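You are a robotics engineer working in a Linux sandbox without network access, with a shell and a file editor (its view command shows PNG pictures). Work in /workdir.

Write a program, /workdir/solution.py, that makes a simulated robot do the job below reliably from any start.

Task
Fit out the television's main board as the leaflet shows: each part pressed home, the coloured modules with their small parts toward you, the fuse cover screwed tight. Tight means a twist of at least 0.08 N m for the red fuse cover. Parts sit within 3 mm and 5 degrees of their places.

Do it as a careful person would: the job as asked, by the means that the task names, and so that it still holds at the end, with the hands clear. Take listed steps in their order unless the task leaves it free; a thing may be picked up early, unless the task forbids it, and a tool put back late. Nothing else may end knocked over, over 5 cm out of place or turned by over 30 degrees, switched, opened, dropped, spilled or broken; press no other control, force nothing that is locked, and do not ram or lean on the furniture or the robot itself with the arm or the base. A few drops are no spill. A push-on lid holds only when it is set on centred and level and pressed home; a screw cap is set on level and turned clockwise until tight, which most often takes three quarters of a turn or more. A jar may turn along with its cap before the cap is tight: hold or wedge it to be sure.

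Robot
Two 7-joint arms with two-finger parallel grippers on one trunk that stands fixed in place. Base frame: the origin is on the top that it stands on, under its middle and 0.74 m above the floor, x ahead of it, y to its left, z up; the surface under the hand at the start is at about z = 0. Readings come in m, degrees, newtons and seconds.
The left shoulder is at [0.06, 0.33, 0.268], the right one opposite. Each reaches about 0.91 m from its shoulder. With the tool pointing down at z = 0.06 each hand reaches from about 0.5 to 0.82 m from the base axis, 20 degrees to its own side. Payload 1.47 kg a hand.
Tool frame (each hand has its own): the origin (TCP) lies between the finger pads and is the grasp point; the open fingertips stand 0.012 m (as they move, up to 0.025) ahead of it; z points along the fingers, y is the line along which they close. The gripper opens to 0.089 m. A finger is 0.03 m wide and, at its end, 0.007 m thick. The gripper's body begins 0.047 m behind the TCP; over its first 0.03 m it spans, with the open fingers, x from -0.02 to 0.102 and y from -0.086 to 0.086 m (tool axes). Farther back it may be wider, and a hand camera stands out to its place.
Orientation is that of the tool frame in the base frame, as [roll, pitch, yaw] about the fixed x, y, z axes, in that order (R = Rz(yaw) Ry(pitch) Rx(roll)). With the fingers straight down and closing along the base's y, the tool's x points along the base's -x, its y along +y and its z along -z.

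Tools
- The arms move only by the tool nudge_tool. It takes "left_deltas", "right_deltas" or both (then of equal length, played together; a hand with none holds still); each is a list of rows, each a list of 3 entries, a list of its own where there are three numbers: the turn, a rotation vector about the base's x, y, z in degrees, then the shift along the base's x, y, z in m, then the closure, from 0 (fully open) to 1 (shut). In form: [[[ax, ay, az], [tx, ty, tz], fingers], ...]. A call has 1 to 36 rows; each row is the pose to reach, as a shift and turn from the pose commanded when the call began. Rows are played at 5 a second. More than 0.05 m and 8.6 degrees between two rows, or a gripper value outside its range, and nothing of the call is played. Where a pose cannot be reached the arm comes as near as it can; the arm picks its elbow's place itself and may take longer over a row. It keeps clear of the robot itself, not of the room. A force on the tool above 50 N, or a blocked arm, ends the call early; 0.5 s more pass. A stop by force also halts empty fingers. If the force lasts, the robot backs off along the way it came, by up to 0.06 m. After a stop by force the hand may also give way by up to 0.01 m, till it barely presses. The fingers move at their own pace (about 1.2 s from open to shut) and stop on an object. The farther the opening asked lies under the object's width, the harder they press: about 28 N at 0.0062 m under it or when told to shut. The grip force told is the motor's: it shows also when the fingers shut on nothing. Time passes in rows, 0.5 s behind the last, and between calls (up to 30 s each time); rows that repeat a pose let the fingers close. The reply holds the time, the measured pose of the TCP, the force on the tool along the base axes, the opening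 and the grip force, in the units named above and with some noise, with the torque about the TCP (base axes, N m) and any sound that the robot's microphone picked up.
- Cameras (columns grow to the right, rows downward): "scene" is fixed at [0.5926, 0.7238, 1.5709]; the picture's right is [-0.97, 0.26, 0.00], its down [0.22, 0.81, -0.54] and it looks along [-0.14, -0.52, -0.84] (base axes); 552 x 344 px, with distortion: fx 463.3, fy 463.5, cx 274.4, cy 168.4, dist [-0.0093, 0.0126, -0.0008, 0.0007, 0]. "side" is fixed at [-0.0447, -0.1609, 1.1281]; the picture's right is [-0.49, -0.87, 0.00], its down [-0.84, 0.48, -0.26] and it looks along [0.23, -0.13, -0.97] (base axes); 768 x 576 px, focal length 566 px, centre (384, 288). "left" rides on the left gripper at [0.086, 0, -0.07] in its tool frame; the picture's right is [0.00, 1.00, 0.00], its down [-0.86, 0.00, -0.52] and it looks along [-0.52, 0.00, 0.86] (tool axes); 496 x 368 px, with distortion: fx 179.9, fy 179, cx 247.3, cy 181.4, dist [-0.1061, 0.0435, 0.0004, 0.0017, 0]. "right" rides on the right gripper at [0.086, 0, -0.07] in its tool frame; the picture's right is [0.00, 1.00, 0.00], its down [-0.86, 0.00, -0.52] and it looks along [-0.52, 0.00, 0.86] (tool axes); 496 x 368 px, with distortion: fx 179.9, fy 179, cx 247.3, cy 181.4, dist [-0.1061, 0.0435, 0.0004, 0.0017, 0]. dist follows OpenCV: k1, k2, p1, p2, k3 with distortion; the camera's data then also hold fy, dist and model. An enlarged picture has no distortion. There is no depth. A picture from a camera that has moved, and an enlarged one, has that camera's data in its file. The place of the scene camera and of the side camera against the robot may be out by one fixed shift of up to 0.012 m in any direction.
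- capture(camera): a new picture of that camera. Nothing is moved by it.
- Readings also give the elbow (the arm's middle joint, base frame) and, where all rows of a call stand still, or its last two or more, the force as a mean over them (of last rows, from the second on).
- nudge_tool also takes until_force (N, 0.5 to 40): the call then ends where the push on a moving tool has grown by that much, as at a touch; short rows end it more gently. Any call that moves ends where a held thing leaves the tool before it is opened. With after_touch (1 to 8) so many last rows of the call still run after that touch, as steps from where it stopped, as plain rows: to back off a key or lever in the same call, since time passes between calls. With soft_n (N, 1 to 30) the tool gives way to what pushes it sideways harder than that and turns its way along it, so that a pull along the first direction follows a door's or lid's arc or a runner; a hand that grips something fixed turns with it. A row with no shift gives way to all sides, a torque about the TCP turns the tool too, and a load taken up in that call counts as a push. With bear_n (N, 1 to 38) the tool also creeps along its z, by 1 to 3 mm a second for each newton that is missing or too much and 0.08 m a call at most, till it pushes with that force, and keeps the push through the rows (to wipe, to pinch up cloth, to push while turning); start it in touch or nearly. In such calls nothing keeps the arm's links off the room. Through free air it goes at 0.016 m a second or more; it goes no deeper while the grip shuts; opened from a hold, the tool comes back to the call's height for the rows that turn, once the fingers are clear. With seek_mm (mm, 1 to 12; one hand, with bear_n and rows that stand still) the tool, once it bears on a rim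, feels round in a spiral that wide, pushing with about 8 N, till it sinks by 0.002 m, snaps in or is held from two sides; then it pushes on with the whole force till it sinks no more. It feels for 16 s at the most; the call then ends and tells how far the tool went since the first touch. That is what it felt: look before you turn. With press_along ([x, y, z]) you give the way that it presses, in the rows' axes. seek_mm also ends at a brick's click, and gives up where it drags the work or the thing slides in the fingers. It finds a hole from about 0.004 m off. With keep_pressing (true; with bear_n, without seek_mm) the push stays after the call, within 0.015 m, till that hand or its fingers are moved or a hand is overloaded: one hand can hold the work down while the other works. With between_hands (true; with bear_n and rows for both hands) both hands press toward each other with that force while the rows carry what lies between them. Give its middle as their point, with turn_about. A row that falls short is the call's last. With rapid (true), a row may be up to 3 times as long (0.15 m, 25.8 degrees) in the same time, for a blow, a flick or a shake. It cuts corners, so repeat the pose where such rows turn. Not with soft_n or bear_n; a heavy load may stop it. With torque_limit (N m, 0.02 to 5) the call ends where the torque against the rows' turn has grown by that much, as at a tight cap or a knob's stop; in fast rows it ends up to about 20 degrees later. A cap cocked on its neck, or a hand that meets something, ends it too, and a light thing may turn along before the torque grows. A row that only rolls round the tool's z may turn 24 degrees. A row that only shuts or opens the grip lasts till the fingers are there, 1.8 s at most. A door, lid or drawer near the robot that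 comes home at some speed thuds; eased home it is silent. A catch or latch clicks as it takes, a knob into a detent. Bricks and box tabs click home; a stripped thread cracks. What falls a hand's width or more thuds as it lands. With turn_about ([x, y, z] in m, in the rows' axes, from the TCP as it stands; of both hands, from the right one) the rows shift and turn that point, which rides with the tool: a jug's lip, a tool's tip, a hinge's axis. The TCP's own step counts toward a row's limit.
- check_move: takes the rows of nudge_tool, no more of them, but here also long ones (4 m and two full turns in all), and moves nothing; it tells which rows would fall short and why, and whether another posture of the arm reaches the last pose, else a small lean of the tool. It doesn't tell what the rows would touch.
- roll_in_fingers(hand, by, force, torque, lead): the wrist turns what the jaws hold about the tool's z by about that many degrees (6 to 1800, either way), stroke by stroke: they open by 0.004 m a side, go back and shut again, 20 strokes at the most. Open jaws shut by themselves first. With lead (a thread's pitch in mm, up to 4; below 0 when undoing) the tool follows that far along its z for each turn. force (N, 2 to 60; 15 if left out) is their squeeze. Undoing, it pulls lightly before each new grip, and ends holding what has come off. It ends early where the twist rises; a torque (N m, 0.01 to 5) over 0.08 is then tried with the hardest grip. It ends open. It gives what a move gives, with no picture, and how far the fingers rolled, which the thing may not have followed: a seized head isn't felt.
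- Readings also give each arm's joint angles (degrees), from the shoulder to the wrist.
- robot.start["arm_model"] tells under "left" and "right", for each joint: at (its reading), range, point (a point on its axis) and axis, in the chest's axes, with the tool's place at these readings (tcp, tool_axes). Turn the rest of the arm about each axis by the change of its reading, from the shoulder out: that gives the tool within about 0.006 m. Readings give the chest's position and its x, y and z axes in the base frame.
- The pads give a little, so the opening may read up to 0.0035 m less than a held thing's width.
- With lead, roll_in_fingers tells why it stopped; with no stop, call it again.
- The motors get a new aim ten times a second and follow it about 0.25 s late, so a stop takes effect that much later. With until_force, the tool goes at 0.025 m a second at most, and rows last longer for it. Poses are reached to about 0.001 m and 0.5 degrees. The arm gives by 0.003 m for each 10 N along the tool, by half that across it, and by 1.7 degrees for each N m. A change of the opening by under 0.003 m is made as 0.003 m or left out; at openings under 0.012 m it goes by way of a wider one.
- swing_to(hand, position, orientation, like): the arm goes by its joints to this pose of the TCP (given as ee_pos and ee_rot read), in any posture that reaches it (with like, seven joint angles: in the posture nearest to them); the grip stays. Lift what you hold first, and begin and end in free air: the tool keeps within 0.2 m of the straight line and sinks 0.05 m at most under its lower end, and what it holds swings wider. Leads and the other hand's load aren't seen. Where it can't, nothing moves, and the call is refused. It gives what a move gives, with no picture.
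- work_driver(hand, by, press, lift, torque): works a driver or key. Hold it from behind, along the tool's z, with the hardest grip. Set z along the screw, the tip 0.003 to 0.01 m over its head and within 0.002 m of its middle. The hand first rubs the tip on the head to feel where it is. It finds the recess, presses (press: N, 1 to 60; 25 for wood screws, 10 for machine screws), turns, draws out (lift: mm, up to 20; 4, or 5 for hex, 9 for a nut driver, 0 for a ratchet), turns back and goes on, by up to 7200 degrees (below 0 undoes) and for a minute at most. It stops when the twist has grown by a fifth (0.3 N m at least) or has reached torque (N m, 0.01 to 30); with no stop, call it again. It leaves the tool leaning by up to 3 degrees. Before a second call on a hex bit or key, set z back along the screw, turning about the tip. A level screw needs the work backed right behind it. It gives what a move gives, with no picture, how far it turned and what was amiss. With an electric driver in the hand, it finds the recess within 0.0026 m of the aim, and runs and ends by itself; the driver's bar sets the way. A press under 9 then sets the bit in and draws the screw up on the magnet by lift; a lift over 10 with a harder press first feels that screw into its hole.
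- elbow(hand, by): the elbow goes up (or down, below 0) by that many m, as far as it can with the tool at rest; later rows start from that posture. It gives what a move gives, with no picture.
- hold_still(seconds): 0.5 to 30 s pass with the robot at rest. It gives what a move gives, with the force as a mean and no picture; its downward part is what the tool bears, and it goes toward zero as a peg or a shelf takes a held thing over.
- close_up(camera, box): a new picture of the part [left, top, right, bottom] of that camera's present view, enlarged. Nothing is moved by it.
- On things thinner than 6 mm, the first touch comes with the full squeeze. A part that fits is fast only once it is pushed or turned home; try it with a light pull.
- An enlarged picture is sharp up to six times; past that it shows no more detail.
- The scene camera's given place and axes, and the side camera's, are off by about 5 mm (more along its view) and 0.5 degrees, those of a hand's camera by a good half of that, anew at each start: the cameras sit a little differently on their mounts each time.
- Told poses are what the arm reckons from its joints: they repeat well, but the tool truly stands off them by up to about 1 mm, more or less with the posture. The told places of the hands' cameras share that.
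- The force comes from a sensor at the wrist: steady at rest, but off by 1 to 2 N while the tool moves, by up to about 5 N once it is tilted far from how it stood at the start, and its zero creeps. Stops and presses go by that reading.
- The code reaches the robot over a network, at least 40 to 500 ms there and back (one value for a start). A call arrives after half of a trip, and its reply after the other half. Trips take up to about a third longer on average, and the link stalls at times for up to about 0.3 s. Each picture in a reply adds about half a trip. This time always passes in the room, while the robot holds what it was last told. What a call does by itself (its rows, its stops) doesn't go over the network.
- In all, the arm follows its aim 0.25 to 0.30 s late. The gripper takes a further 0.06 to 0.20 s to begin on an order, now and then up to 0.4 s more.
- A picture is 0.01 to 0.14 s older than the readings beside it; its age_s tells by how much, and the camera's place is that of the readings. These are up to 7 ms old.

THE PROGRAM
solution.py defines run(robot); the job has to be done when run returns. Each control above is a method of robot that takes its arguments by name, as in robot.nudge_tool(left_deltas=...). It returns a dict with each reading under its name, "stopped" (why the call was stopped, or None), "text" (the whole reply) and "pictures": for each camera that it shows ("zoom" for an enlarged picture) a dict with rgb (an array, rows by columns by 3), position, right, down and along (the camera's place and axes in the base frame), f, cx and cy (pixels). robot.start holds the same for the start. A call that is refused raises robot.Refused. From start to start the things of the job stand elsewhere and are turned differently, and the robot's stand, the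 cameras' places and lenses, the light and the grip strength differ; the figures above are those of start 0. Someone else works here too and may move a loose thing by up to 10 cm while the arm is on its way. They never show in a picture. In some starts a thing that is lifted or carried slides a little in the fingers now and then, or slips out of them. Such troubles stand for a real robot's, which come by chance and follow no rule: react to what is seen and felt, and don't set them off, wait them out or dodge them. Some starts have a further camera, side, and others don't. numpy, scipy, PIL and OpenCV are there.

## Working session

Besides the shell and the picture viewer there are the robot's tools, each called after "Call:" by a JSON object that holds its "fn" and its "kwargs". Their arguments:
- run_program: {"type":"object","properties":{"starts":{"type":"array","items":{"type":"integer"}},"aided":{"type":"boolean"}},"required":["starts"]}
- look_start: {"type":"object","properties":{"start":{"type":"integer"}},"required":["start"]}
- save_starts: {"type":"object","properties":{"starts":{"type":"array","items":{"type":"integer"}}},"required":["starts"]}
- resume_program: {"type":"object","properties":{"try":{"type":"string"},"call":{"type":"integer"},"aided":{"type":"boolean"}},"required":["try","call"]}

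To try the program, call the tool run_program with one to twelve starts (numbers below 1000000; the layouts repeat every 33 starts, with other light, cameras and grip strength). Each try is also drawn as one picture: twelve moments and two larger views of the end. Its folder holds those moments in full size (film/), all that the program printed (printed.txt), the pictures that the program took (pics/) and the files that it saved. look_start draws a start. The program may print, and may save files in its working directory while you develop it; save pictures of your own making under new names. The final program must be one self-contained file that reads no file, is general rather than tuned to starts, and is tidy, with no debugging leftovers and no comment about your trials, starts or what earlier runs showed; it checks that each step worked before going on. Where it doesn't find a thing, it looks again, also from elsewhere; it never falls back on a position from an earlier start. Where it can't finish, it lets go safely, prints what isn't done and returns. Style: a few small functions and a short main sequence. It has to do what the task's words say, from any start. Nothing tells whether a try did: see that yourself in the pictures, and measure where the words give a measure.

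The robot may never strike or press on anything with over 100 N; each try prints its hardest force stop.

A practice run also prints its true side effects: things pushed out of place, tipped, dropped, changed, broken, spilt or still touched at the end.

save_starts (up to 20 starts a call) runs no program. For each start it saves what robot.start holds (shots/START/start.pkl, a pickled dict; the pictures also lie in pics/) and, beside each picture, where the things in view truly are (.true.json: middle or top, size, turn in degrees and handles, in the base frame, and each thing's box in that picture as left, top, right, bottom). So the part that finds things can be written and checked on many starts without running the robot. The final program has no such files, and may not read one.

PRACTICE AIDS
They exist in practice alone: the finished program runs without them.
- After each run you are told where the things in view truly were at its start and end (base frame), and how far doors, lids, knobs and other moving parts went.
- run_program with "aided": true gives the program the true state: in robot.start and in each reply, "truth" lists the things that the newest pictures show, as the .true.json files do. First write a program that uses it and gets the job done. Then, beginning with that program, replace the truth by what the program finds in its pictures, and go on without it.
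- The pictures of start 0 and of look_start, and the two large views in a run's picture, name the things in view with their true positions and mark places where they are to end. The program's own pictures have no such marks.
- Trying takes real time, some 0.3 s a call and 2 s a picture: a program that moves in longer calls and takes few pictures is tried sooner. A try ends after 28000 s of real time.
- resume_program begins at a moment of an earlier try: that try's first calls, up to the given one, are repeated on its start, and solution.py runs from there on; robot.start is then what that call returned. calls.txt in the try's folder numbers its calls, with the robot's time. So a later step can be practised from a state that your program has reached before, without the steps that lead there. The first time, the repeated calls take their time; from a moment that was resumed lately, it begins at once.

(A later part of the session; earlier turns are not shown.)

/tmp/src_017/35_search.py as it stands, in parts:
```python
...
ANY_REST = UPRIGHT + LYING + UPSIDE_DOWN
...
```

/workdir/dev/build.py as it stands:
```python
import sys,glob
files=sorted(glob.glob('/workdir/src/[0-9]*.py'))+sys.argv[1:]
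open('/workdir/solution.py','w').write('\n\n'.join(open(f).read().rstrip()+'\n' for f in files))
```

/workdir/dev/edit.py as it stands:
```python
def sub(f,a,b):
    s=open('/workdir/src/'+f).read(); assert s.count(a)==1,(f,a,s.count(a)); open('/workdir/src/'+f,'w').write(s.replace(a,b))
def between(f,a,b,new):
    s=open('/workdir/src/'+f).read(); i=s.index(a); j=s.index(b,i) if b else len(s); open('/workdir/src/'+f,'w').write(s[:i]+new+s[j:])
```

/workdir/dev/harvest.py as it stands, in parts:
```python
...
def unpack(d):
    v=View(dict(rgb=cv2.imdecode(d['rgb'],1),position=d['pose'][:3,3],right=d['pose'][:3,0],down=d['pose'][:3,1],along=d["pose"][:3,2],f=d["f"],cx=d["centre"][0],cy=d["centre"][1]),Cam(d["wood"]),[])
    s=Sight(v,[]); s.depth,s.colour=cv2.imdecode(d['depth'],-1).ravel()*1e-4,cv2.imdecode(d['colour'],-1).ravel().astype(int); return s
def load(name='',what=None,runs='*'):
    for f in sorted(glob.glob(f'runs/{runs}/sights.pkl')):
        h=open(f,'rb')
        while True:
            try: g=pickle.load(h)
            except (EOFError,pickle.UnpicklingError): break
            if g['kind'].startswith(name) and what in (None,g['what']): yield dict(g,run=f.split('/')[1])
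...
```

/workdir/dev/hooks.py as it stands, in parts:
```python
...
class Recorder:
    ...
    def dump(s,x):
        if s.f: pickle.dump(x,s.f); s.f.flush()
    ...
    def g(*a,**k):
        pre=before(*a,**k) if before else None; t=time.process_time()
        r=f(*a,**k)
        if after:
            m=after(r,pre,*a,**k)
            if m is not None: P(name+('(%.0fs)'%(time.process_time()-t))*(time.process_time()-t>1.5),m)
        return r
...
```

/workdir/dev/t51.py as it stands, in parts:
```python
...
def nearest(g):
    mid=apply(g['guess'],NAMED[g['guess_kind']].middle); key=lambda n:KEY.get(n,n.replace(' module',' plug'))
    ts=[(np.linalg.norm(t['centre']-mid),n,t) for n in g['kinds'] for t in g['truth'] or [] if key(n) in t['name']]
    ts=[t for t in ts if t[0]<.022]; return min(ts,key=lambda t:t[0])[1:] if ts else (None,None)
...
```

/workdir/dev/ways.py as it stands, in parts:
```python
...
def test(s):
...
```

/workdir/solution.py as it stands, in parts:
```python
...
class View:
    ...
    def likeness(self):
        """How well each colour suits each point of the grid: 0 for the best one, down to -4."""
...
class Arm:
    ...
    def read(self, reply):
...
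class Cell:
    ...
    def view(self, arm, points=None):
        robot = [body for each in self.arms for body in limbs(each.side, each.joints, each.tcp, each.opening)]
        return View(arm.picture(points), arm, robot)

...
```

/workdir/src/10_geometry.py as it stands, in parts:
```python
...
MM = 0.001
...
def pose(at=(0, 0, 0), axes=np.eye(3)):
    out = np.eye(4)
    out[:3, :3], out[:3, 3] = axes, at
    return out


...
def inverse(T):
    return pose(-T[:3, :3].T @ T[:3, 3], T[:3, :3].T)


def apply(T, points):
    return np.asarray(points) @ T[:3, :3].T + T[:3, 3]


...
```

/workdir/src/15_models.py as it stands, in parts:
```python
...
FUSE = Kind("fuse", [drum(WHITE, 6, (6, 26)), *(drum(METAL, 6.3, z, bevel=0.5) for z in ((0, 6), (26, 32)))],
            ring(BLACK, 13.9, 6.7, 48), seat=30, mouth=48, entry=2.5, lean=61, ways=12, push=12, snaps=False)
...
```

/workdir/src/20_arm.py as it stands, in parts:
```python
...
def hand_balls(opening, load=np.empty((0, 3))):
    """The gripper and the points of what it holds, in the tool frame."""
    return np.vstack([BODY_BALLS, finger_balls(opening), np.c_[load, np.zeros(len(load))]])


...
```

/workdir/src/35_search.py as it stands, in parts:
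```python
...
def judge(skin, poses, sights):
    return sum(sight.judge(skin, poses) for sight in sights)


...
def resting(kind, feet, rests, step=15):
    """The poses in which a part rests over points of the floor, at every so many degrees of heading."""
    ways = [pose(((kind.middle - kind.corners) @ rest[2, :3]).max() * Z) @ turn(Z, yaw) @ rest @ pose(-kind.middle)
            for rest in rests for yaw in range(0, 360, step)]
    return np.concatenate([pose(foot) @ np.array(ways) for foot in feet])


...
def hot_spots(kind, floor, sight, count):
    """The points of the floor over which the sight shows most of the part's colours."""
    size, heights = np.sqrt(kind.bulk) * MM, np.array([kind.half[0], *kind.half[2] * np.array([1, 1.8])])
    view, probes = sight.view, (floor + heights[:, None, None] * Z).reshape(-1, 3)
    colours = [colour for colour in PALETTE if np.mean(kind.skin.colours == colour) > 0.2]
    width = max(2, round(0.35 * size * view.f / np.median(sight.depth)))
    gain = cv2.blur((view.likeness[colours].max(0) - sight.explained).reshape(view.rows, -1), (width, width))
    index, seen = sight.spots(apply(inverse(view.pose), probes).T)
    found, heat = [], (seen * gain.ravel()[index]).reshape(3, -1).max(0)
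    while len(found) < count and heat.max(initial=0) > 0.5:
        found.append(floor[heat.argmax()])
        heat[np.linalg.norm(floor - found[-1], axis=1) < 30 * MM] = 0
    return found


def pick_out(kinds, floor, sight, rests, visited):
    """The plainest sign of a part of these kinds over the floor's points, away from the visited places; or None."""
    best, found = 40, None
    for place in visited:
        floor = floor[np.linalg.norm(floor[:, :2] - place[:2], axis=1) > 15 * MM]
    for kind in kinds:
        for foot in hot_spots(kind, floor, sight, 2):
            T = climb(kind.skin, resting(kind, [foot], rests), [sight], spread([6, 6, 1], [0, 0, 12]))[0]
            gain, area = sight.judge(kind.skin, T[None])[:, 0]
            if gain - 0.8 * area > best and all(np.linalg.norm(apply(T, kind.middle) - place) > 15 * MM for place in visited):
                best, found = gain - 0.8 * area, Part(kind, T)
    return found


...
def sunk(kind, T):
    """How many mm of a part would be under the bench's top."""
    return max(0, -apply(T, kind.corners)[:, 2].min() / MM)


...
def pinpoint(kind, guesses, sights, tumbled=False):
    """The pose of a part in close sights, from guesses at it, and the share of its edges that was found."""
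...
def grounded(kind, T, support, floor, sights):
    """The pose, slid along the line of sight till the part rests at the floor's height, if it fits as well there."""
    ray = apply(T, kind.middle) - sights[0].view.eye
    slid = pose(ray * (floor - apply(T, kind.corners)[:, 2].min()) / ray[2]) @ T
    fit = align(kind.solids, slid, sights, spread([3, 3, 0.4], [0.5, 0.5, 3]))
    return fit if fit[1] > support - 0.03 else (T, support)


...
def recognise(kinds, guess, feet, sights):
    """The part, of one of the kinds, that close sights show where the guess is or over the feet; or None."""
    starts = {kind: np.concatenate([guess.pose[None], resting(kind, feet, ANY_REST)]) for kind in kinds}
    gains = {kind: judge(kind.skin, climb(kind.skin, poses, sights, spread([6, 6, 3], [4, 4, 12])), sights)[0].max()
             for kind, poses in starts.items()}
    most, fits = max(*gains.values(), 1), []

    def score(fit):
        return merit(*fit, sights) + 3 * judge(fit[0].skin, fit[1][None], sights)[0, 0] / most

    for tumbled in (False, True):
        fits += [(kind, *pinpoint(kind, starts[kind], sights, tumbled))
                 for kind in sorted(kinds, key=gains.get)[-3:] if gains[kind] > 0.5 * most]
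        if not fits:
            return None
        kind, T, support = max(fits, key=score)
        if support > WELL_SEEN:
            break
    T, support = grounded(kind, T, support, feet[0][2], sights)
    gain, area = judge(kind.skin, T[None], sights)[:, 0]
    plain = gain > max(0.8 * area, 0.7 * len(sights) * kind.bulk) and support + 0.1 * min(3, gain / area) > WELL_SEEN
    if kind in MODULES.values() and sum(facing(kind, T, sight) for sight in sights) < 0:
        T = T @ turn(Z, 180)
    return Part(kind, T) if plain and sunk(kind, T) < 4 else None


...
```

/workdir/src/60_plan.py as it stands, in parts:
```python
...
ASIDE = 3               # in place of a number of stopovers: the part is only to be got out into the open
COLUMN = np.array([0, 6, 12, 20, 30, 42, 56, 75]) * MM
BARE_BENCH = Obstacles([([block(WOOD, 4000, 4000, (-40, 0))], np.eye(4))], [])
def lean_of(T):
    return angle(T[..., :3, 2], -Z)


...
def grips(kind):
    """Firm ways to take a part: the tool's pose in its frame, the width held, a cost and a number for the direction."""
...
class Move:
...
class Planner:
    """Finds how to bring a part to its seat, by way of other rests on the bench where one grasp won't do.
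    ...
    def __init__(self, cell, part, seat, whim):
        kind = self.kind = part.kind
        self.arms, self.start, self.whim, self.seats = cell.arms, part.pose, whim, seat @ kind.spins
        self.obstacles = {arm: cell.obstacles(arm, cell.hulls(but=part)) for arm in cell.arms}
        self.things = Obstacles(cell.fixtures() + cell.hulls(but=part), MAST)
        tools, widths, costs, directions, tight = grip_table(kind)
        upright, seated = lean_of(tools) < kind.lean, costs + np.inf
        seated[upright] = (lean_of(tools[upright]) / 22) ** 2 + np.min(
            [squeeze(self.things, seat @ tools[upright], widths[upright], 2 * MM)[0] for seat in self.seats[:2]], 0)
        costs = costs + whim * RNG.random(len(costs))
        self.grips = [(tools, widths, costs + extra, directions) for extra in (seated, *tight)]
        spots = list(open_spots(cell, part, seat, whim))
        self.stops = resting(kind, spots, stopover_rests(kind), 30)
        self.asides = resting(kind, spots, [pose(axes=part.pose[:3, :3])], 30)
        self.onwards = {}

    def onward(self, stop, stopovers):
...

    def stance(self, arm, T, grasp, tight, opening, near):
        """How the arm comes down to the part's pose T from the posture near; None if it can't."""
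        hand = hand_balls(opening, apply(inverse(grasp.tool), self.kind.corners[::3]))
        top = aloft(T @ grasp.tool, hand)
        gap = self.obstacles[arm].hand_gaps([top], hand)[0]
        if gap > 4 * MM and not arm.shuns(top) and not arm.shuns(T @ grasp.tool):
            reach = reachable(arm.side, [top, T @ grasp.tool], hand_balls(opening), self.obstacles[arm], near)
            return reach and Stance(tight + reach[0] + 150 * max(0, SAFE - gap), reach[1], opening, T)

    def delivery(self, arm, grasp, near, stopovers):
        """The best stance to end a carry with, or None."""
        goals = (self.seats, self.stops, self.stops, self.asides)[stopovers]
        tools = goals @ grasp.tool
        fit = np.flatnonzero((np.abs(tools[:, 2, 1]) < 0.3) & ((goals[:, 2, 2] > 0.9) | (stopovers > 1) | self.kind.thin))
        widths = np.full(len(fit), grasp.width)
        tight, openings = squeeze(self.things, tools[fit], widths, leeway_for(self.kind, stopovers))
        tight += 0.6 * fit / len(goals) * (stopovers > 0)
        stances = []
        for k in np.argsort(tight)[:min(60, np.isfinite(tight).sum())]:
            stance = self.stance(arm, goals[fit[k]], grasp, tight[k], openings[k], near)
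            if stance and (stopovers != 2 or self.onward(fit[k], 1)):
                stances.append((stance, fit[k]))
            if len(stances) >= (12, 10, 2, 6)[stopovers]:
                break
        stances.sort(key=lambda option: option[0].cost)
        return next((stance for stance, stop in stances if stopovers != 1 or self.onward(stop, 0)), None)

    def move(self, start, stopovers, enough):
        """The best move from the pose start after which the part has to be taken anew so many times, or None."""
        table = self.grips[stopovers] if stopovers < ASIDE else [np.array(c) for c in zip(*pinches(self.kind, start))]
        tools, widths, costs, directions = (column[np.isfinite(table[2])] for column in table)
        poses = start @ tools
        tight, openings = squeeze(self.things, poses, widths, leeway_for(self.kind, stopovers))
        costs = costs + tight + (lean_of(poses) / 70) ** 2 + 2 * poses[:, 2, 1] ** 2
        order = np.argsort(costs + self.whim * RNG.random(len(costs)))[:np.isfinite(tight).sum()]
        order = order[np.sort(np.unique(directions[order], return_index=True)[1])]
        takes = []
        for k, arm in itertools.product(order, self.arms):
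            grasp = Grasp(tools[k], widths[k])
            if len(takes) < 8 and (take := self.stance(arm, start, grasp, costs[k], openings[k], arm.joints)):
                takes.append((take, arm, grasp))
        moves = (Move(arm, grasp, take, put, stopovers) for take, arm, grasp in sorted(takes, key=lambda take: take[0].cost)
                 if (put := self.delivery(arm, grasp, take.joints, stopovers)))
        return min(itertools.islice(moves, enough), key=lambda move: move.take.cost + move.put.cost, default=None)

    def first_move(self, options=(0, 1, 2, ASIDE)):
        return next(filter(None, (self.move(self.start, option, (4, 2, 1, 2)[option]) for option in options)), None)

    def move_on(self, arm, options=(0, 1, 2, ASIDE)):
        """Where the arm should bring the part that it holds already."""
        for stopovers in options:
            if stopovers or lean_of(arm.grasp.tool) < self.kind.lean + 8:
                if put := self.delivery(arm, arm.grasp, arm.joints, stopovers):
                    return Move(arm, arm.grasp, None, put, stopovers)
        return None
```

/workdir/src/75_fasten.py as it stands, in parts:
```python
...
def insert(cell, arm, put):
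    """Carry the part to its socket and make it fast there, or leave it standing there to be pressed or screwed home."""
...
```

```bash
cd /workdir/dev; cat > /tmp/e.py <<'E'
from edit import *
f='60_plan.py'
sub(f,"2 * MM)[0] for seat in self.seats[:2]], 0)","2 * MM)[0] for seat in self.seats], 0)")
between(f,"        self.onwards = {}\n","    def stance(",'''        self.onwards, self.patience = {}, 0

    def onward(self, stop, stopovers):
        """The next move from a stop, or None."""
        if (stop, stopovers) not in self.onwards:
            self.onwards[stop, stopovers] = self.move(self.stops[stop], stopovers, enough=1)
        return self.onwards[stop, stopovers]

''')
sub(f,'''        hand = hand_balls(opening, apply(inverse(grasp.tool), self.kind.corners[::3]))
''','''        self.patience -= 1
        hand = hand_balls(opening, apply(inverse(grasp.tool), self.kind.corners[::3]))
''')
sub(f,'''        """The best stance to end a carry with, or None."""
''','''        """The best stance to end a carry with, or None."""
        if self.patience < 0:
            return None
''')
sub(f,'''        table = self.grips[stopovers] if''','''        if self.patience < 0:
            return None
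        table = self.grips[stopovers] if''')
between(f,"    def first_move(",None,'''    def first_move(self, options=(0, 1, 2, ASIDE)):
        for stopovers in options:
            self.patience = PATIENCE
            if move := self.move(self.start, stopovers, enough=(4, 2, 1, 2)[stopovers]):
                return move
        return None

    def move_on(self, arm, options=(0, 1, 2, ASIDE)):
        """Where the arm should bring the part that it holds already."""
        for stopovers in options:
            self.patience = PATIENCE
            if stopovers or lean_of(arm.grasp.tool) < self.kind.lean + 8:
                if put := self.delivery(arm, arm.grasp, arm.joints, stopovers):
                    return Move(arm, arm.grasp, None, put, stopovers)
        return None
''')
sub(f,"COLUMN = np","PATIENCE = 4000         # how many stances are weighed for one kind of move\nCOLUMN = np")
E
PYTHONPATH=. python3 /tmp/e.py; cd ..; export OMP_NUM_THREADS=1 OPENBLAS_NUM_THREADS=1; cat > /tmp/p1.py <<'E'
import sys,faulthandler,time
L=int(sys.argv[1]); sys.argv=['x','d','t','v']
sys.path.insert(0,'/workdir/dev')
from ways import *
import ways,core
om=Planner.move
def mv(s,start,st,enough):
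    t=time.time(); r=om(s,start,st,enough)
    if start is s.start: print(s.kind.name,'opt',st,bool(r),'%.1fs'%(time.time()-t),len(s.onwards),PATIENCE-s.patience,flush=True)
    return r
Planner.move=mv
test(L)
E
timeout 200 python3 /tmp/p1.py 0 2>&1 | tail -22
```

```text
yellow module opt 1 False 0.0s 0 0
yellow module opt 2 False 0.0s 0 0
yellow module opt 3 False 1.2s 0 0
red module opt 0 True 0.1s 0 8
white module opt 0 True 0.2s 0 12
green module opt 0 False 0.0s 0 0
green module opt 1 False 0.0s 0 0
green module opt 2 False 0.0s 0 0
green module opt 3 True 1.6s 0 20
green module opt 0 False 0.0s 0 0
green module opt 1 True 0.4s 2 31
green module opt 0 True 0.1s 0 4
fuse opt 0 False 0.0s 0 0
fuse opt 1 True 0.6s 4 64
fuse opt 0 True 0.0s 0 8
0 30s 
     blue module [357, -78, 5] [47, 212, 5] 1(l9/14)0(l59/29)
     yellow module [441, -195, 5] [131, 95, 5] N
     red module [405, -122, 41] [95, 168, 41] 0(l39/45)
     white module [286, -112, 37] [-24, 178, 37] 0(r69/15)
     green module [415, -45, 5] [105, 245, 5] 3(r0/0)1(r4/0)0(l45/45)
     fuse [267, -596, 9] [-43, -306, 9] 1(r0/0)0(r59/29)
```

```bash
cd /workdir; export OMP_NUM_THREADS=1 OPENBLAS_NUM_THREADS=1; timeout 560 python3 dev/ways.py d t v 1 2 3 4 5 6 7 8 9 10 11 12 13 14 15 16 2>&1 | awk '/^[0-9]/{printf "\n%s %s:",$1,$2; next} {gsub(/\[[^]]*\] \[/,"["); gsub(/ module/,""); gsub(/^ +/,""); printf " %s;",$0}' | cut -c1-420
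```

```text
1 29s: blue [110, 38, 5] 3(r0/0)1(r4/0)0(r45/45); yellow [-101, 182, 37] 0(l39/45); red [20, 238, 11] 0(r54/29); white [38, 176, 37] 1(r5/0)0(l45/45); green [101, 212, 5] 3(l0/0)1(l4/0)0(l59/29); fuse [-75, -463, 3] 0(r59/29);
2 32s: blue [107, 76, 5] 1(r19/14)0(l45/45); yellow [121, 34, 5] 1(l4/0)0(l44/45); red [105, 107, 34] 3(l14/14)0(r39/45); white [103, 392, 5] 0(l54/29); green [150, 236, 5] 0(l54/29); fuse [-63, -203, 3] 1(l0/0)0(r59/29);
4 48s: blue [60, 213, 5] 1(l4/0)0(r44/45); yellow [-49, 209, 5] 1(r9/14)0(r44/45); red [102, 126, 34] 2(l30/30)1(r14/14)0(l59/29); white [107, 356, 5] 1(l19/14)0(l45/45); green [124, 249, 5] 1(l4/0)0(r59/29);
5 368s: blue [121, 372, 5] 3(l0/0)3(l0/0)3(l0/0)3(l0/0)3(l0/0)3(l0/0)3(l0/0)3(l0/0); yellow [19, 180, 37] 0(r54/29); red [-29, 169, 37] 0(r54/29); white [-25, 168, 37] 0(r39/45); green [-42, 166, 37] 0(r54/29); fuse [-35, -260, 9] 1(r14/15)0(l59/29);
6 17s: blue [104, 68, 34] 0(l39/45); yellow [18, 327, 11] 3(l0/0)0(l54/29); red [115, 85, 5] 3(l0/0)0(l54/29); white [109, 50, 5] N; green [-39, 83, 34] 0(r54/29); fuse [-139, -323, 3] 0(l59/29);
7 20s: blue [71, 213, 5] N; yellow [139, 35, 5] 3(r0/0)0(l54/29); red [55, 171, 37] 0(l69/15); white [-38, 170, 37] 0(l54/29); green [50, 181, 37] 0(l54/29); fuse [-94, -245, 9] 1(l15/15)0(r59/29);
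8 11s: blue [134, 180, 5] 3(l0/0)0(l39/45); yellow [105, 12, 34] 1(r9/14)0(r59/29); red [161, 84, 5] 1(l4/0)0(r45/45); white [115, 212, 5] 3(l0/0)1(r4/0)0(l45/45); green [101, 165, 41] 0(l39/45);
9 34s: blue [164, 359, 5] 2(l4/0)1(l14/14)0(l59/29); yellow [41, 181, 37] 0(l54/29); red [-17, 169, 37] 1(r4/0)0(l59/29); white [21, 242, 11] 1(r10/14)0(l44/45); green [121, 249, 5] 3(l0/0)1(l4/0)0(l45/45); fuse [-164, -212, 3] 1(l14/14)0(l59/29);
10 23s: blue [116, 217, 5] 1(l4/0)0(l44/45); yellow [-160, 297, 5] 1(r5/0)0(r59/29); red [97, 175, 41] 0(r69/15); white [-177, 239, 5] 0(r39/45); green [45, 170, 37] 0(l69/15); fuse [-129, -192, 3] 1(l0/0)0(r59/29);
```

```bash
cd /workdir; export OMP_NUM_THREADS=1 OPENBLAS_NUM_THREADS=1; cat dev/t51.py; (timeout 500 python3 dev/t51.py fuse 1 '025*' > /tmp/f.txt 2>&1 &) ; timeout 500 python3 dev/t51.py white 1 '025*' > /tmp/w.txt 2>&1; sleep 5; wc -l /tmp/f.txt /tmp/w.txt; cut -c1-150 /tmp/w.txt | tail -40
```

```text
# recognise against truth: t51.py kindword every globs...
from harvest import *
WORD,EVERY=sys.argv[1],int(sys.argv[2])
def nearest(g):
    mid=apply(g['guess'],NAMED[g['guess_kind']].middle); key=lambda n:KEY.get(n,n.replace(' module',' plug'))
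    ts=[(np.linalg.norm(t['centre']-mid),n,t) for n in g['kinds'] for t in g['truth'] or [] if key(n) in t['name']]
    ts=[t for t in ts if t[0]<.022]; return min(ts,key=lambda t:t[0])[1:] if ts else (None,None)
def test(g):
    ss=[unpack(d) for d in g['sights']]; n,t=nearest(g); log=[]; p0=pinpoint; G=recognise.__globals__
    def pp(kind,*a):
        r=p0(kind,*a); ga=judge(kind.skin,r[0][None],ss)[:,0]; log.append('%s %.2f g%.1f e%s'%(kind.name[:3],r[1],ga[0]/(ga[1]+1),'%.0f'%(1e3*np.linalg.norm(apply(r[0],kind.middle)-t['centre'])) if t else '')); return r
    G['pinpoint']=pp; r=recognise([NAMED[n] for n in g['kinds']],Part(NAMED[g['guess_kind']],g['guess']),g['feet'],ss); G['pinpoint']=p0
    d=dict(run=g['run'][4:],call=g['call'],true=n,got=r and r.kind.name,log=log,tilt=t and t['tilt'],z=t and t['centre'][2])
    if r and t:
        a=angle(r.pose[:3,2],Z); d.update(e=(r.middle-t['centre'])*1e3,dt=min(abs(a-t['tilt']),abs(180-a-t['tilt']) if r.kind is FUSE else 999))
        if 'module' in r.kind.name: d['f']=[round(float(facing(r.kind,r.pose,s)),3) for s in ss]
    return d
def one(run): return [test(g) for i,g in enumerate(g for g in load('','free',run) if WORD in (nearest(g)[0] or g['guess_kind'])) if i%EVERY==0]
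if __name__=='__main__':
    from multiprocessing import Pool
    D=[f.split('/')[1] for a in sys.argv[3:] for f in sorted(glob.glob(f'runs/{a}'))]; R=sum(Pool(2,maxtasksperchild=1).map(one,D,1),[]); pickle.dump(R,open('/tmp/R.pkl','wb'))
    E=np.array([np.r_[r['e'],r['dt']] for r in R if 'e' in r]); print(len(R),'true',sum(bool(r['true']) for r in R),'found',len(E),'abs err 50/90',np.percentile(np.abs(E),[50,90],axis=0))
    for r in R:
        if r['true']!=r['got'] or 'e' in r and (np.abs(r['e']).max()>3 or r['dt']>7 or sum(r.get('f',[1]))<.02): print(*[v for k,v in r.items()])
  50 /tmp/f.txt
  34 /tmp/w.txt
  84 total
156 true 60 found 55 abs err 50/90 [[0.68 0.4  0.42 0.2 ]
 [1.25 0.87 1.1  0.52]]
start365 1728 None white module ['whi 0.35 g1.5 e', 'whi 0.08 g0.1 e'] None None
start365 1815 white module None ['whi 0.36 g0.4 e1', 'whi 0.25 g0.6 e10'] 10 0.059
start365 1883 white module None ['whi 0.32 g1.1 e4', 'whi 0.23 g1.2 e7'] 10 0.059
start366 1220 None white module ['whi 0.55 g3.2 e'] None None
start366 1298 None white module ['whi 0.66 g3.1 e'] None None
start366 1363 None white module ['whi 0.67 g3.2 e'] None None
start370 1233 None white module ['whi 0.45 g1.7 e', 'whi 0.45 g1.7 e'] None None
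start370 1361 None white module ['whi 0.57 g1.4 e'] None None
start370 1394 None white module ['whi 0.64 g1.6 e'] None None
start374 1607 None white module ['whi 0.53 g3.1 e'] None None
start374 1871 None white module ['whi 0.64 g1.8 e'] None None
start374 1880 None white module ['whi 0.52 g1.8 e', 'whi 0.52 g1.8 e'] None None
start374 1887 None white module ['whi 0.70 g1.5 e'] None None
start377 1565 None white module ['whi 0.67 g1.7 e'] None None
start377 1610 None white module ['whi 0.37 g1.8 e', 'whi 0.26 g1.7 e'] None None
start377 1757 None white module ['whi 0.29 g1.0 e', 'whi 0.31 g0.9 e'] None None
start381 994 None white module ['whi 0.52 g3.7 e'] None None
start381 994 None white module ['whi 0.65 g3.5 e'] None None
start381 1208 white module None ['whi 0.25 g2.7 e3', 'whi 0.19 g2.3 e7'] 69 0.01
start381 1290 None white module ['whi 0.45 g3.8 e', 'whi 0.56 g3.7 e'] None None
start386 1317 white module None ['whi 0.22 g1.2 e10', 'whi 0.31 g1.2 e12'] 17 0.059
start386 1517 white module None ['whi 0.40 g0.4 e1', 'whi 0.30 g0.4 e7'] 17 0.059
start386 1617 None white module ['whi 0.48 g1.9 e', 'whi 0.48 g1.9 e'] None None
start391 1600 None white module ['whi 0.67 g1.7 e'] None None
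start391 1609 None white module ['whi 0.72 g1.4 e'] None None
start391 1655 None white module ['whi 0.61 g1.9 e'] None None
start391 1687 None white module ['whi 0.72 g1.5 e'] None None
start391 1720 None white module ['whi 0.79 g2.1 e'] None None
start391 1757 None white module ['whi 0.69 g1.8 e'] None None
start391 1791 None white module ['whi 0.57 g1.9 e'] None None
start391 1830 None white module ['whi 0.80 g1.9 e'] None None
start391 1874 None white module ['whi 0.29 g1.7 e', 'whi 0.54 g1.6 e'] None None
```

```bash
cd /workdir; cut -c1-130 /tmp/f.txt | head -50
```

```text
175 true 35 found 35 abs err 50/90 [[0.39 0.26 0.73 0.36]
 [1.18 1.18 1.18 1.47]]
start365 121 None fuse cover ['fus 0.63 g3.8 e'] None None
start365 1950 None fuse cover ['fus 0.56 g3.7 e'] None None
start366 141 None fuse cover ['fus 0.52 g3.9 e'] None None
start366 1633 None fuse ['fus 0.25 g3.7 e', 'fus 0.25 g3.7 e'] None None
start366 1672 None fuse ['fus 0.33 g3.4 e', 'fus 0.29 g2.5 e'] None None
start366 1680 None fuse ['fus 0.32 g3.3 e', 'fus 0.29 g2.9 e'] None None
start366 1702 None fuse ['fus 0.33 g3.5 e', 'fus 0.28 g2.5 e'] None None
start366 1722 None fuse ['fus 0.27 g3.4 e', 'fus 0.34 g3.3 e'] None None
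start366 1728 None fuse ['fus 0.29 g3.5 e', 'fus 0.23 g2.8 e'] None None
start366 1740 None fuse ['fus 0.30 g3.4 e', 'fus 0.32 g3.4 e'] None None
start366 1746 None fuse ['fus 0.21 g3.4 e', 'fus 0.21 g3.3 e'] None None
start366 1752 None fuse ['fus 0.26 g3.4 e', 'fus 0.24 g3.3 e'] None None
start366 1762 None fuse ['fus 0.29 g3.2 e', 'fus 0.31 g3.4 e'] None None
start366 1789 None fuse ['fus 0.33 g3.5 e', 'fus 0.34 g3.5 e'] None None
start366 1797 None fuse ['fus 0.36 g3.5 e', 'fus 0.34 g3.3 e'] None None
start366 1829 None fuse ['fus 0.32 g3.4 e', 'fus 0.19 g2.7 e'] None None
start366 1836 None fuse ['fus 0.38 g3.2 e', 'fus 0.31 g3.4 e'] None None
start366 1842 None fuse ['fus 0.27 g3.4 e', 'fus 0.25 g3.4 e'] None None
start366 1851 None fuse ['fus 0.23 g3.5 e', 'fus 0.25 g3.5 e'] None None
start366 1873 None fuse ['fus 0.28 g3.4 e', 'fus 0.28 g3.3 e'] None None
start366 1880 None fuse ['fus 0.32 g3.4 e', 'fus 0.28 g3.4 e'] None None
start366 1905 None fuse ['fus 0.23 g3.3 e', 'fus 0.34 g3.3 e'] None None
start370 212 None fuse cover ['fus 0.60 g3.9 e'] None None
start370 1647 None fuse cover ['cap 0.26 g2.3 e', 'whi 0.28 g1.4 e', 'fus 0.24 g3.8 e', 'cap 0.19 g2.8 e', 'whi 0.62 g1.6 e', 'fus
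start370 2439 None fuse ['fus 0.39 g3.0 e', 'fus 0.38 g2.2 e'] None None
start370 2444 None fuse ['fus 0.37 g3.2 e', 'fus 0.28 g2.5 e'] None None
start370 2449 None fuse ['fus 0.33 g3.2 e', 'fus 0.31 g3.2 e'] None None
start370 2457 None fuse ['fus 0.36 g3.1 e', 'fus 0.34 g2.5 e'] None None
start370 2469 None fuse ['fus 0.38 g3.3 e', 'fus 0.37 g3.3 e'] None None
start370 2484 None fuse ['fus 0.34 g2.8 e', 'fus 0.33 g2.6 e'] None None
start370 2499 None fuse ['fus 0.36 g3.1 e', 'fus 0.36 g3.1 e'] None None
start370 2512 None fuse ['fus 0.34 g3.1 e', 'fus 0.36 g2.9 e'] None None
start370 2527 None fuse ['fus 0.35 g3.3 e', 'fus 0.34 g2.8 e'] None None
start370 2540 None fuse ['fus 0.39 g3.1 e', 'fus 0.39 g3.2 e'] None None
start370 2555 None fuse ['fus 0.36 g2.6 e', 'fus 0.33 g2.5 e'] None None
start370 2571 None fuse ['fus 0.34 g2.6 e', 'fus 0.34 g2.6 e'] None None
start370 2588 None fuse ['fus 0.36 g3.1 e', 'fus 0.35 g2.9 e'] None None
start374 263 None fuse cover ['fus 0.56 g3.8 e'] None None
start377 271 None fuse cover ['fus 0.65 g3.8 e'] None None
start381 246 None fuse cover ['fus 0.67 g3.8 e'] None None
start381 1835 None fuse ['fus 0.24 g3.6 e', 'fus 0.19 g3.5 e'] None None
start381 2006 None fuse ['fus 0.26 g3.2 e', 'fus 0.16 g3.2 e'] None None
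start381 2015 None fuse ['fus 0.29 g2.8 e', 'fus 0.32 g2.9 e'] None None
start381 2025 None fuse ['fus 0.25 g3.1 e', 'fus 0.27 g3.2 e'] None None
start381 2091 None fuse ['fus 0.32 g3.0 e', 'fus 0.32 g3.0 e'] None None
start386 145 None fuse cover ['fus 0.53 g3.8 e'] None None
start386 1798 None fuse cover ['fus 0.32 g3.8 e', 'fus 0.32 g3.8 e'] None None
start391 173 None fuse cover ['fus 0.62 g3.9 e'] None None
```

```bash
cd /workdir; export OMP_NUM_THREADS=1; cat dev/t46.py | head -20; timeout 300 python3 dev/t46.py 220 025_start366:1702 025_start370:2457 025_start381:2015 025_start386:1517; awk '$1>1625 && $1<1760' runs/025_start366/log.txt | cut -c1-170 | head -30
```

```text
# t46.py run:call ... raw and fitted crops of kept sights (any kind of entry)
from harvest import *
ims=[]; size=int(sys.argv[1])
for a in sys.argv[2:]:
    run,call=a.split(':')
    for g in load('',None,run):
        if abs(g['call']-int(call))>0: continue
        k=NAMED[g['kind']]; t=truth_of(g)
        for d in g['sights']:
            s=unpack(d); print(a,g['what'],k.name,'gain',judge(k.skin,g['pose'][None],[s])[:,0],'sup %.2f'%align(k.solids,g['pose'],[s],spread(.01,.01),(.8,))[1])
            for im in (s.view.rgb[...,::-1].astype(np.uint8),draw(s.view,[(k.solids,g['pose'])],K=2)):
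                f=size/max(im.shape); ims.append(cv2.resize(im,None,fx=f,fy=f,interpolation=cv2.INTER_AREA))
mont(ims,4)
025_start366:1702 free fuse gain [999.65 287.34] sup 0.38
025_start366:1702 free fuse gain [935.89 270.26] sup 0.26
025_start370:2457 free fuse gain [391.68 127.4 ] sup 0.40
025_start370:2457 free fuse gain [455.82 145.49] sup 0.33
025_start381:2015 free fuse gain [21.57 34.62] sup 0.40
025_start381:2015 free fuse gain [733.52 230.1 ] sup 0.26
025_start386:1517 free white module gain [-4206.72  1952.1 ] sup 0.10
025_start386:1517 free white module gain [-1114.01  1917.29] sup 0.10
1633  3202 inspect fuse [ 524 -453    2] -> NOTHING  (fus:0.21 fus*:0.16)
1644  3219 inspect fuse [ 579 -639    2] -> NOTHING  (fus:0.11 fus*:0.00)
1672  3270 inspect fuse [698  -4   2] ->  [695.3  -5.5   5.5] z[85 51 14] y[ 51 -86   0] T[white  [15.3 -5.5  0.5] -35.0 86 [-0.003, 0.013]] (fus:0.25 fus*:0.26)
1672  3270 survey(9s) missing [] shield [584  71  28]; heat s [ 154 -569   11]; relay [ 167 -399    9]; fuse c [ 175 -481   14]; power  [ 457 -628   19]; capaci [ 364 -80
1680  3284 inspect fuse [695  -5   6] -> NOTHING T[white  [15.3 -5.5  0.5] -35.0 86 [-0.003, 0.013]] (fus:0.19 fus*:0.24)
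1680  3284 SETBACK the fuse isn't where it was
1715  3348 inspect(4s) fuse [696   0   5] -> NOTHING T[white  [16.1  0.1 -0.3] -35.0 86 [-0.003, 0.013]] (fus:0.33 fus*:0.20 fus:0.16 fus*:0.24)
1728  3371 inspect(3s) fuse [686  17   4] -> NOTHING T[white  [ 5.7 17.2 -1.4] -35.0 86 [-0.003, 0.013]] (fus:0.19 fus*:0.24 fus:0.21 fus*:0.23)
1752  3416 inspect(5s) fuse [692  21  18] ->  [685.2  18.6   7.8] z[-82  57   0] y[57 82  0] T[white  [ 5.2 18.6  2.8] -35.0 86 [-0.003, 0.013]] (fus:0.30 fus*:0.19 fus:0
1752  3416 survey(13s) missing [] shield [584  71  28]; heat s [ 154 -569   11]; relay [ 167 -399    9]; fuse c [ 175 -481   14]; power  [ 457 -628   19]; capaci [ 364 -8
```

View /workdir/dev/m.png

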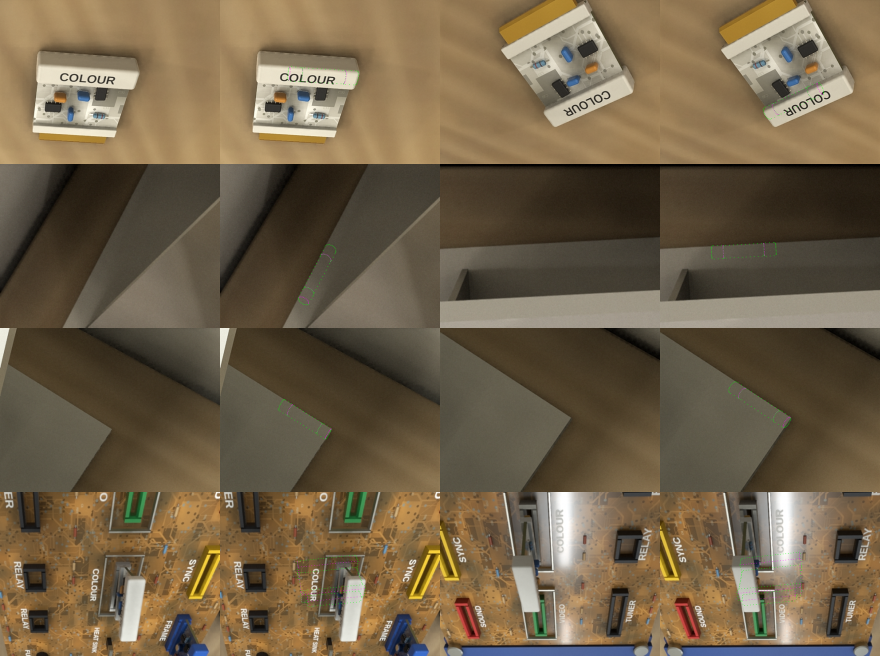

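```bash
cd /workdir; export OMP_NUM_THREADS=1 OPENBLAS_NUM_THREADS=1; cat > dev/t54.py <<'E'
# fuse: contrast of true and false finds
import sys; sys.argv=['x','fuse','1']+sys.argv[1:]
from t51 import *
def test2(g):
    if g['guess_kind']!='fuse': return None
    ss=[unpack(d) for d in g['sights']]; n,t=nearest(g)
    T,sup=pinpoint(FUSE,np.concatenate([g['guess'][None],resting(FUSE,g['feet'],ANY_REST)]),ss)
    T,sup=grounded(FUSE,T,sup,g['feet'][0][2],ss)
    ga,ar=judge(FUSE.skin,T[None],ss)[:,0]
    sh=judge(FUSE.skin,np.array([T@pose(np.array(v)*MM) for v in((0,8,0),(0,-8,0),(0,0,28),(0,0,-28))]),ss)[0]
    return (g['run'][4:],g['call'],n,round(sup,2),round(ga/(ar+1),1),int(ga),(sh/max(ga,1)).round(2).tolist(),(apply(T,FUSE.middle)*1e3).round().astype(int).tolist())
def one2(run): return [test2(g) for g in load('','free',run)]
if __name__=='__main__':
    from multiprocessing import Pool
    D=[f.split('/')[1] for a in sys.argv[3:] for f in sorted(glob.glob(f'runs/{a}'))]; R=[r for r in sum(Pool(2,maxtasksperchild=1).map(one2,D,1),[]) if r]; pickle.dump(R,open('/tmp/R2.pkl','wb'))
E
timeout 550 python3 dev/t54.py '025*' '024*' '022*' ; python3 - <<'E'
import pickle,numpy as np
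R=pickle.load(open('/tmp/R2.pkl','rb'))
print('TRUE'); print(' '.join('%.2f/%.1f/%.1f'%(r[3],r[4],max(r[6])) for r in R if r[2]=='fuse'))
print('OTHER passing')
for r in R:
    if r[2]!='fuse' and r[3]+.1*min(3,r[4])>.5 and max(r[6])<.7: print(*r)
print(len(R))
E
```

```text
TRUE
0.74/2.3/0.0 0.71/2.3/0.0 0.70/2.3/0.0 0.62/2.8/-1.1 0.61/2.7/-1.1 0.40/2.8/-1.0 0.62/2.4/0.0 0.61/2.2/0.0 0.73/2.5/0.0 0.73/2.2/0.0 0.67/2.6/0.0 0.46/2.9/-0.9 0.54/2.9/-0.9 0.53/1.7/-0.3 0.52/1.6/-0.4 0.49/1.4/-0.5 0.66/2.2/0.0 0.65/2.1/0.0 0.49/2.5/-1.2 0.63/2.9/-1.0 0.50/2.7/-1.2 0.56/2.1/0.0 0.54/2.1/0.0 0.57/2.3/0.0 0.63/2.2/0.0 0.66/2.5/0.0 0.65/2.4/0.0 0.50/1.9/0.0 0.50/2.0/0.0 0.43/1.8/0.0 0.42/1.6/-0.2 0.63/2.0/0.0 0.57/2.0/0.0 0.66/2.6/-0.1 0.63/2.6/-0.1 0.56/2.2/0.0 0.67/2.5/0.0 0.67/2.7/0.0 0.57/2.3/0.0 0.65/2.4/0.0 0.66/2.2/0.0 0.61/2.4/0.0 0.55/2.5/0.0 0.76/2.2/0.0 0.74/2.6/0.0 0.50/2.5/0.0 0.68/2.7/0.0 0.69/2.4/0.0 0.58/2.2/0.0 0.77/2.3/0.0 0.71/2.9/0.0
OTHER passing
start366 1672 None 0.33 3.4 1912 [0.63, 0.19, -0.85, 0.31] [698, 10, 7]
start366 1722 None 0.27 3.4 1547 [0.36, 0.64, -0.61, -0.08] [684, 17, 5]
start366 1752 None 0.26 3.4 3516 [0.21, 0.67, -0.81, 0.16] [685, 19, 8]
start366 1762 None 0.28 3.4 1641 [-0.13, 0.57, -0.85, 0.41] [683, 20, 5]
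start366 1829 None 0.33 3.4 1842 [0.14, 0.69, -0.07, -0.24] [691, 15, 6]
start366 1836 None 0.27 3.5 2816 [0.14, 0.68, 0.05, -0.49] [694, 13, 6]
start366 1842 None 0.27 3.4 3527 [0.3, 0.61, -0.48, 0.15] [685, 18, 9]
start366 1851 None 0.25 3.5 1671 [-0.11, 0.65, -0.58, 0.3] [686, 19, 3]
start381 2091 None 0.31 3.0 1268 [0.04, -1.33, -0.99, 0.63] [745, -152, 3]
start386 2252 None 0.46 1.2 377 [-0.63, -1.71, -1.49, -0.43] [339, -180, 45]
178
```

```bash
cd /workdir/dev; cat > /tmp/e.py <<'E'
from edit import *
f='35_search.py'
sub(f,'''    gain = cv2.blur((view.likeness[colours].max(0) - sight.explained).reshape(view.rows, -1), (width, width))
''','''    gain = (view.likeness[colours].max(0) - sight.explained).reshape(view.rows, -1)
    gain = cv2.blur(gain, (width, width)) - 2 * np.maximum(0, cv2.blur(gain, (4 * width, 4 * width)))
''')
sub(f,'''def pick_out(''','''def stands_out(kind, T, sights):
    """Whether the colours end where the part does; the fuse would fit into any pale patch otherwise."""
    shifts = [pose(shift * MM) for shift in (0 * Z, 8 * Y, -8 * Y, 28 * Z, -28 * Z)]
    here, *beside = judge(kind.skin, T @ np.array(shifts), sights)[0]
    return kind is not FUSE or max(beside) < 0.4 * here


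def pick_out(''')
sub(f,'''            if gain - 0.8 * area > best and all(np.linalg.norm(apply(T, kind.middle) - place) > 15 * MM for place in visited):
''','''            fresh = all(np.linalg.norm(apply(T, kind.middle) - place) > 15 * MM for place in visited)
            if gain - 0.8 * area > best and fresh and stands_out(kind, T, [sight]):
''')
sub(f,"if plain and sunk(kind, T) < 4 else None","if plain and sunk(kind, T) < 4 and stands_out(kind, T, sights) else None")
E
PYTHONPATH=. python3 /tmp/e.py; cd ..; python3 dev/build.py dev/hooks.py dev/keep.py dev/s15.py; python3 -c "import ast;ast.parse(open('solution.py').read())"; df -h /workdir | tail -1; du -sh runs
```

```text
/dev/vda        252G  9.8G   72G  13% /
7.3G	runs
```

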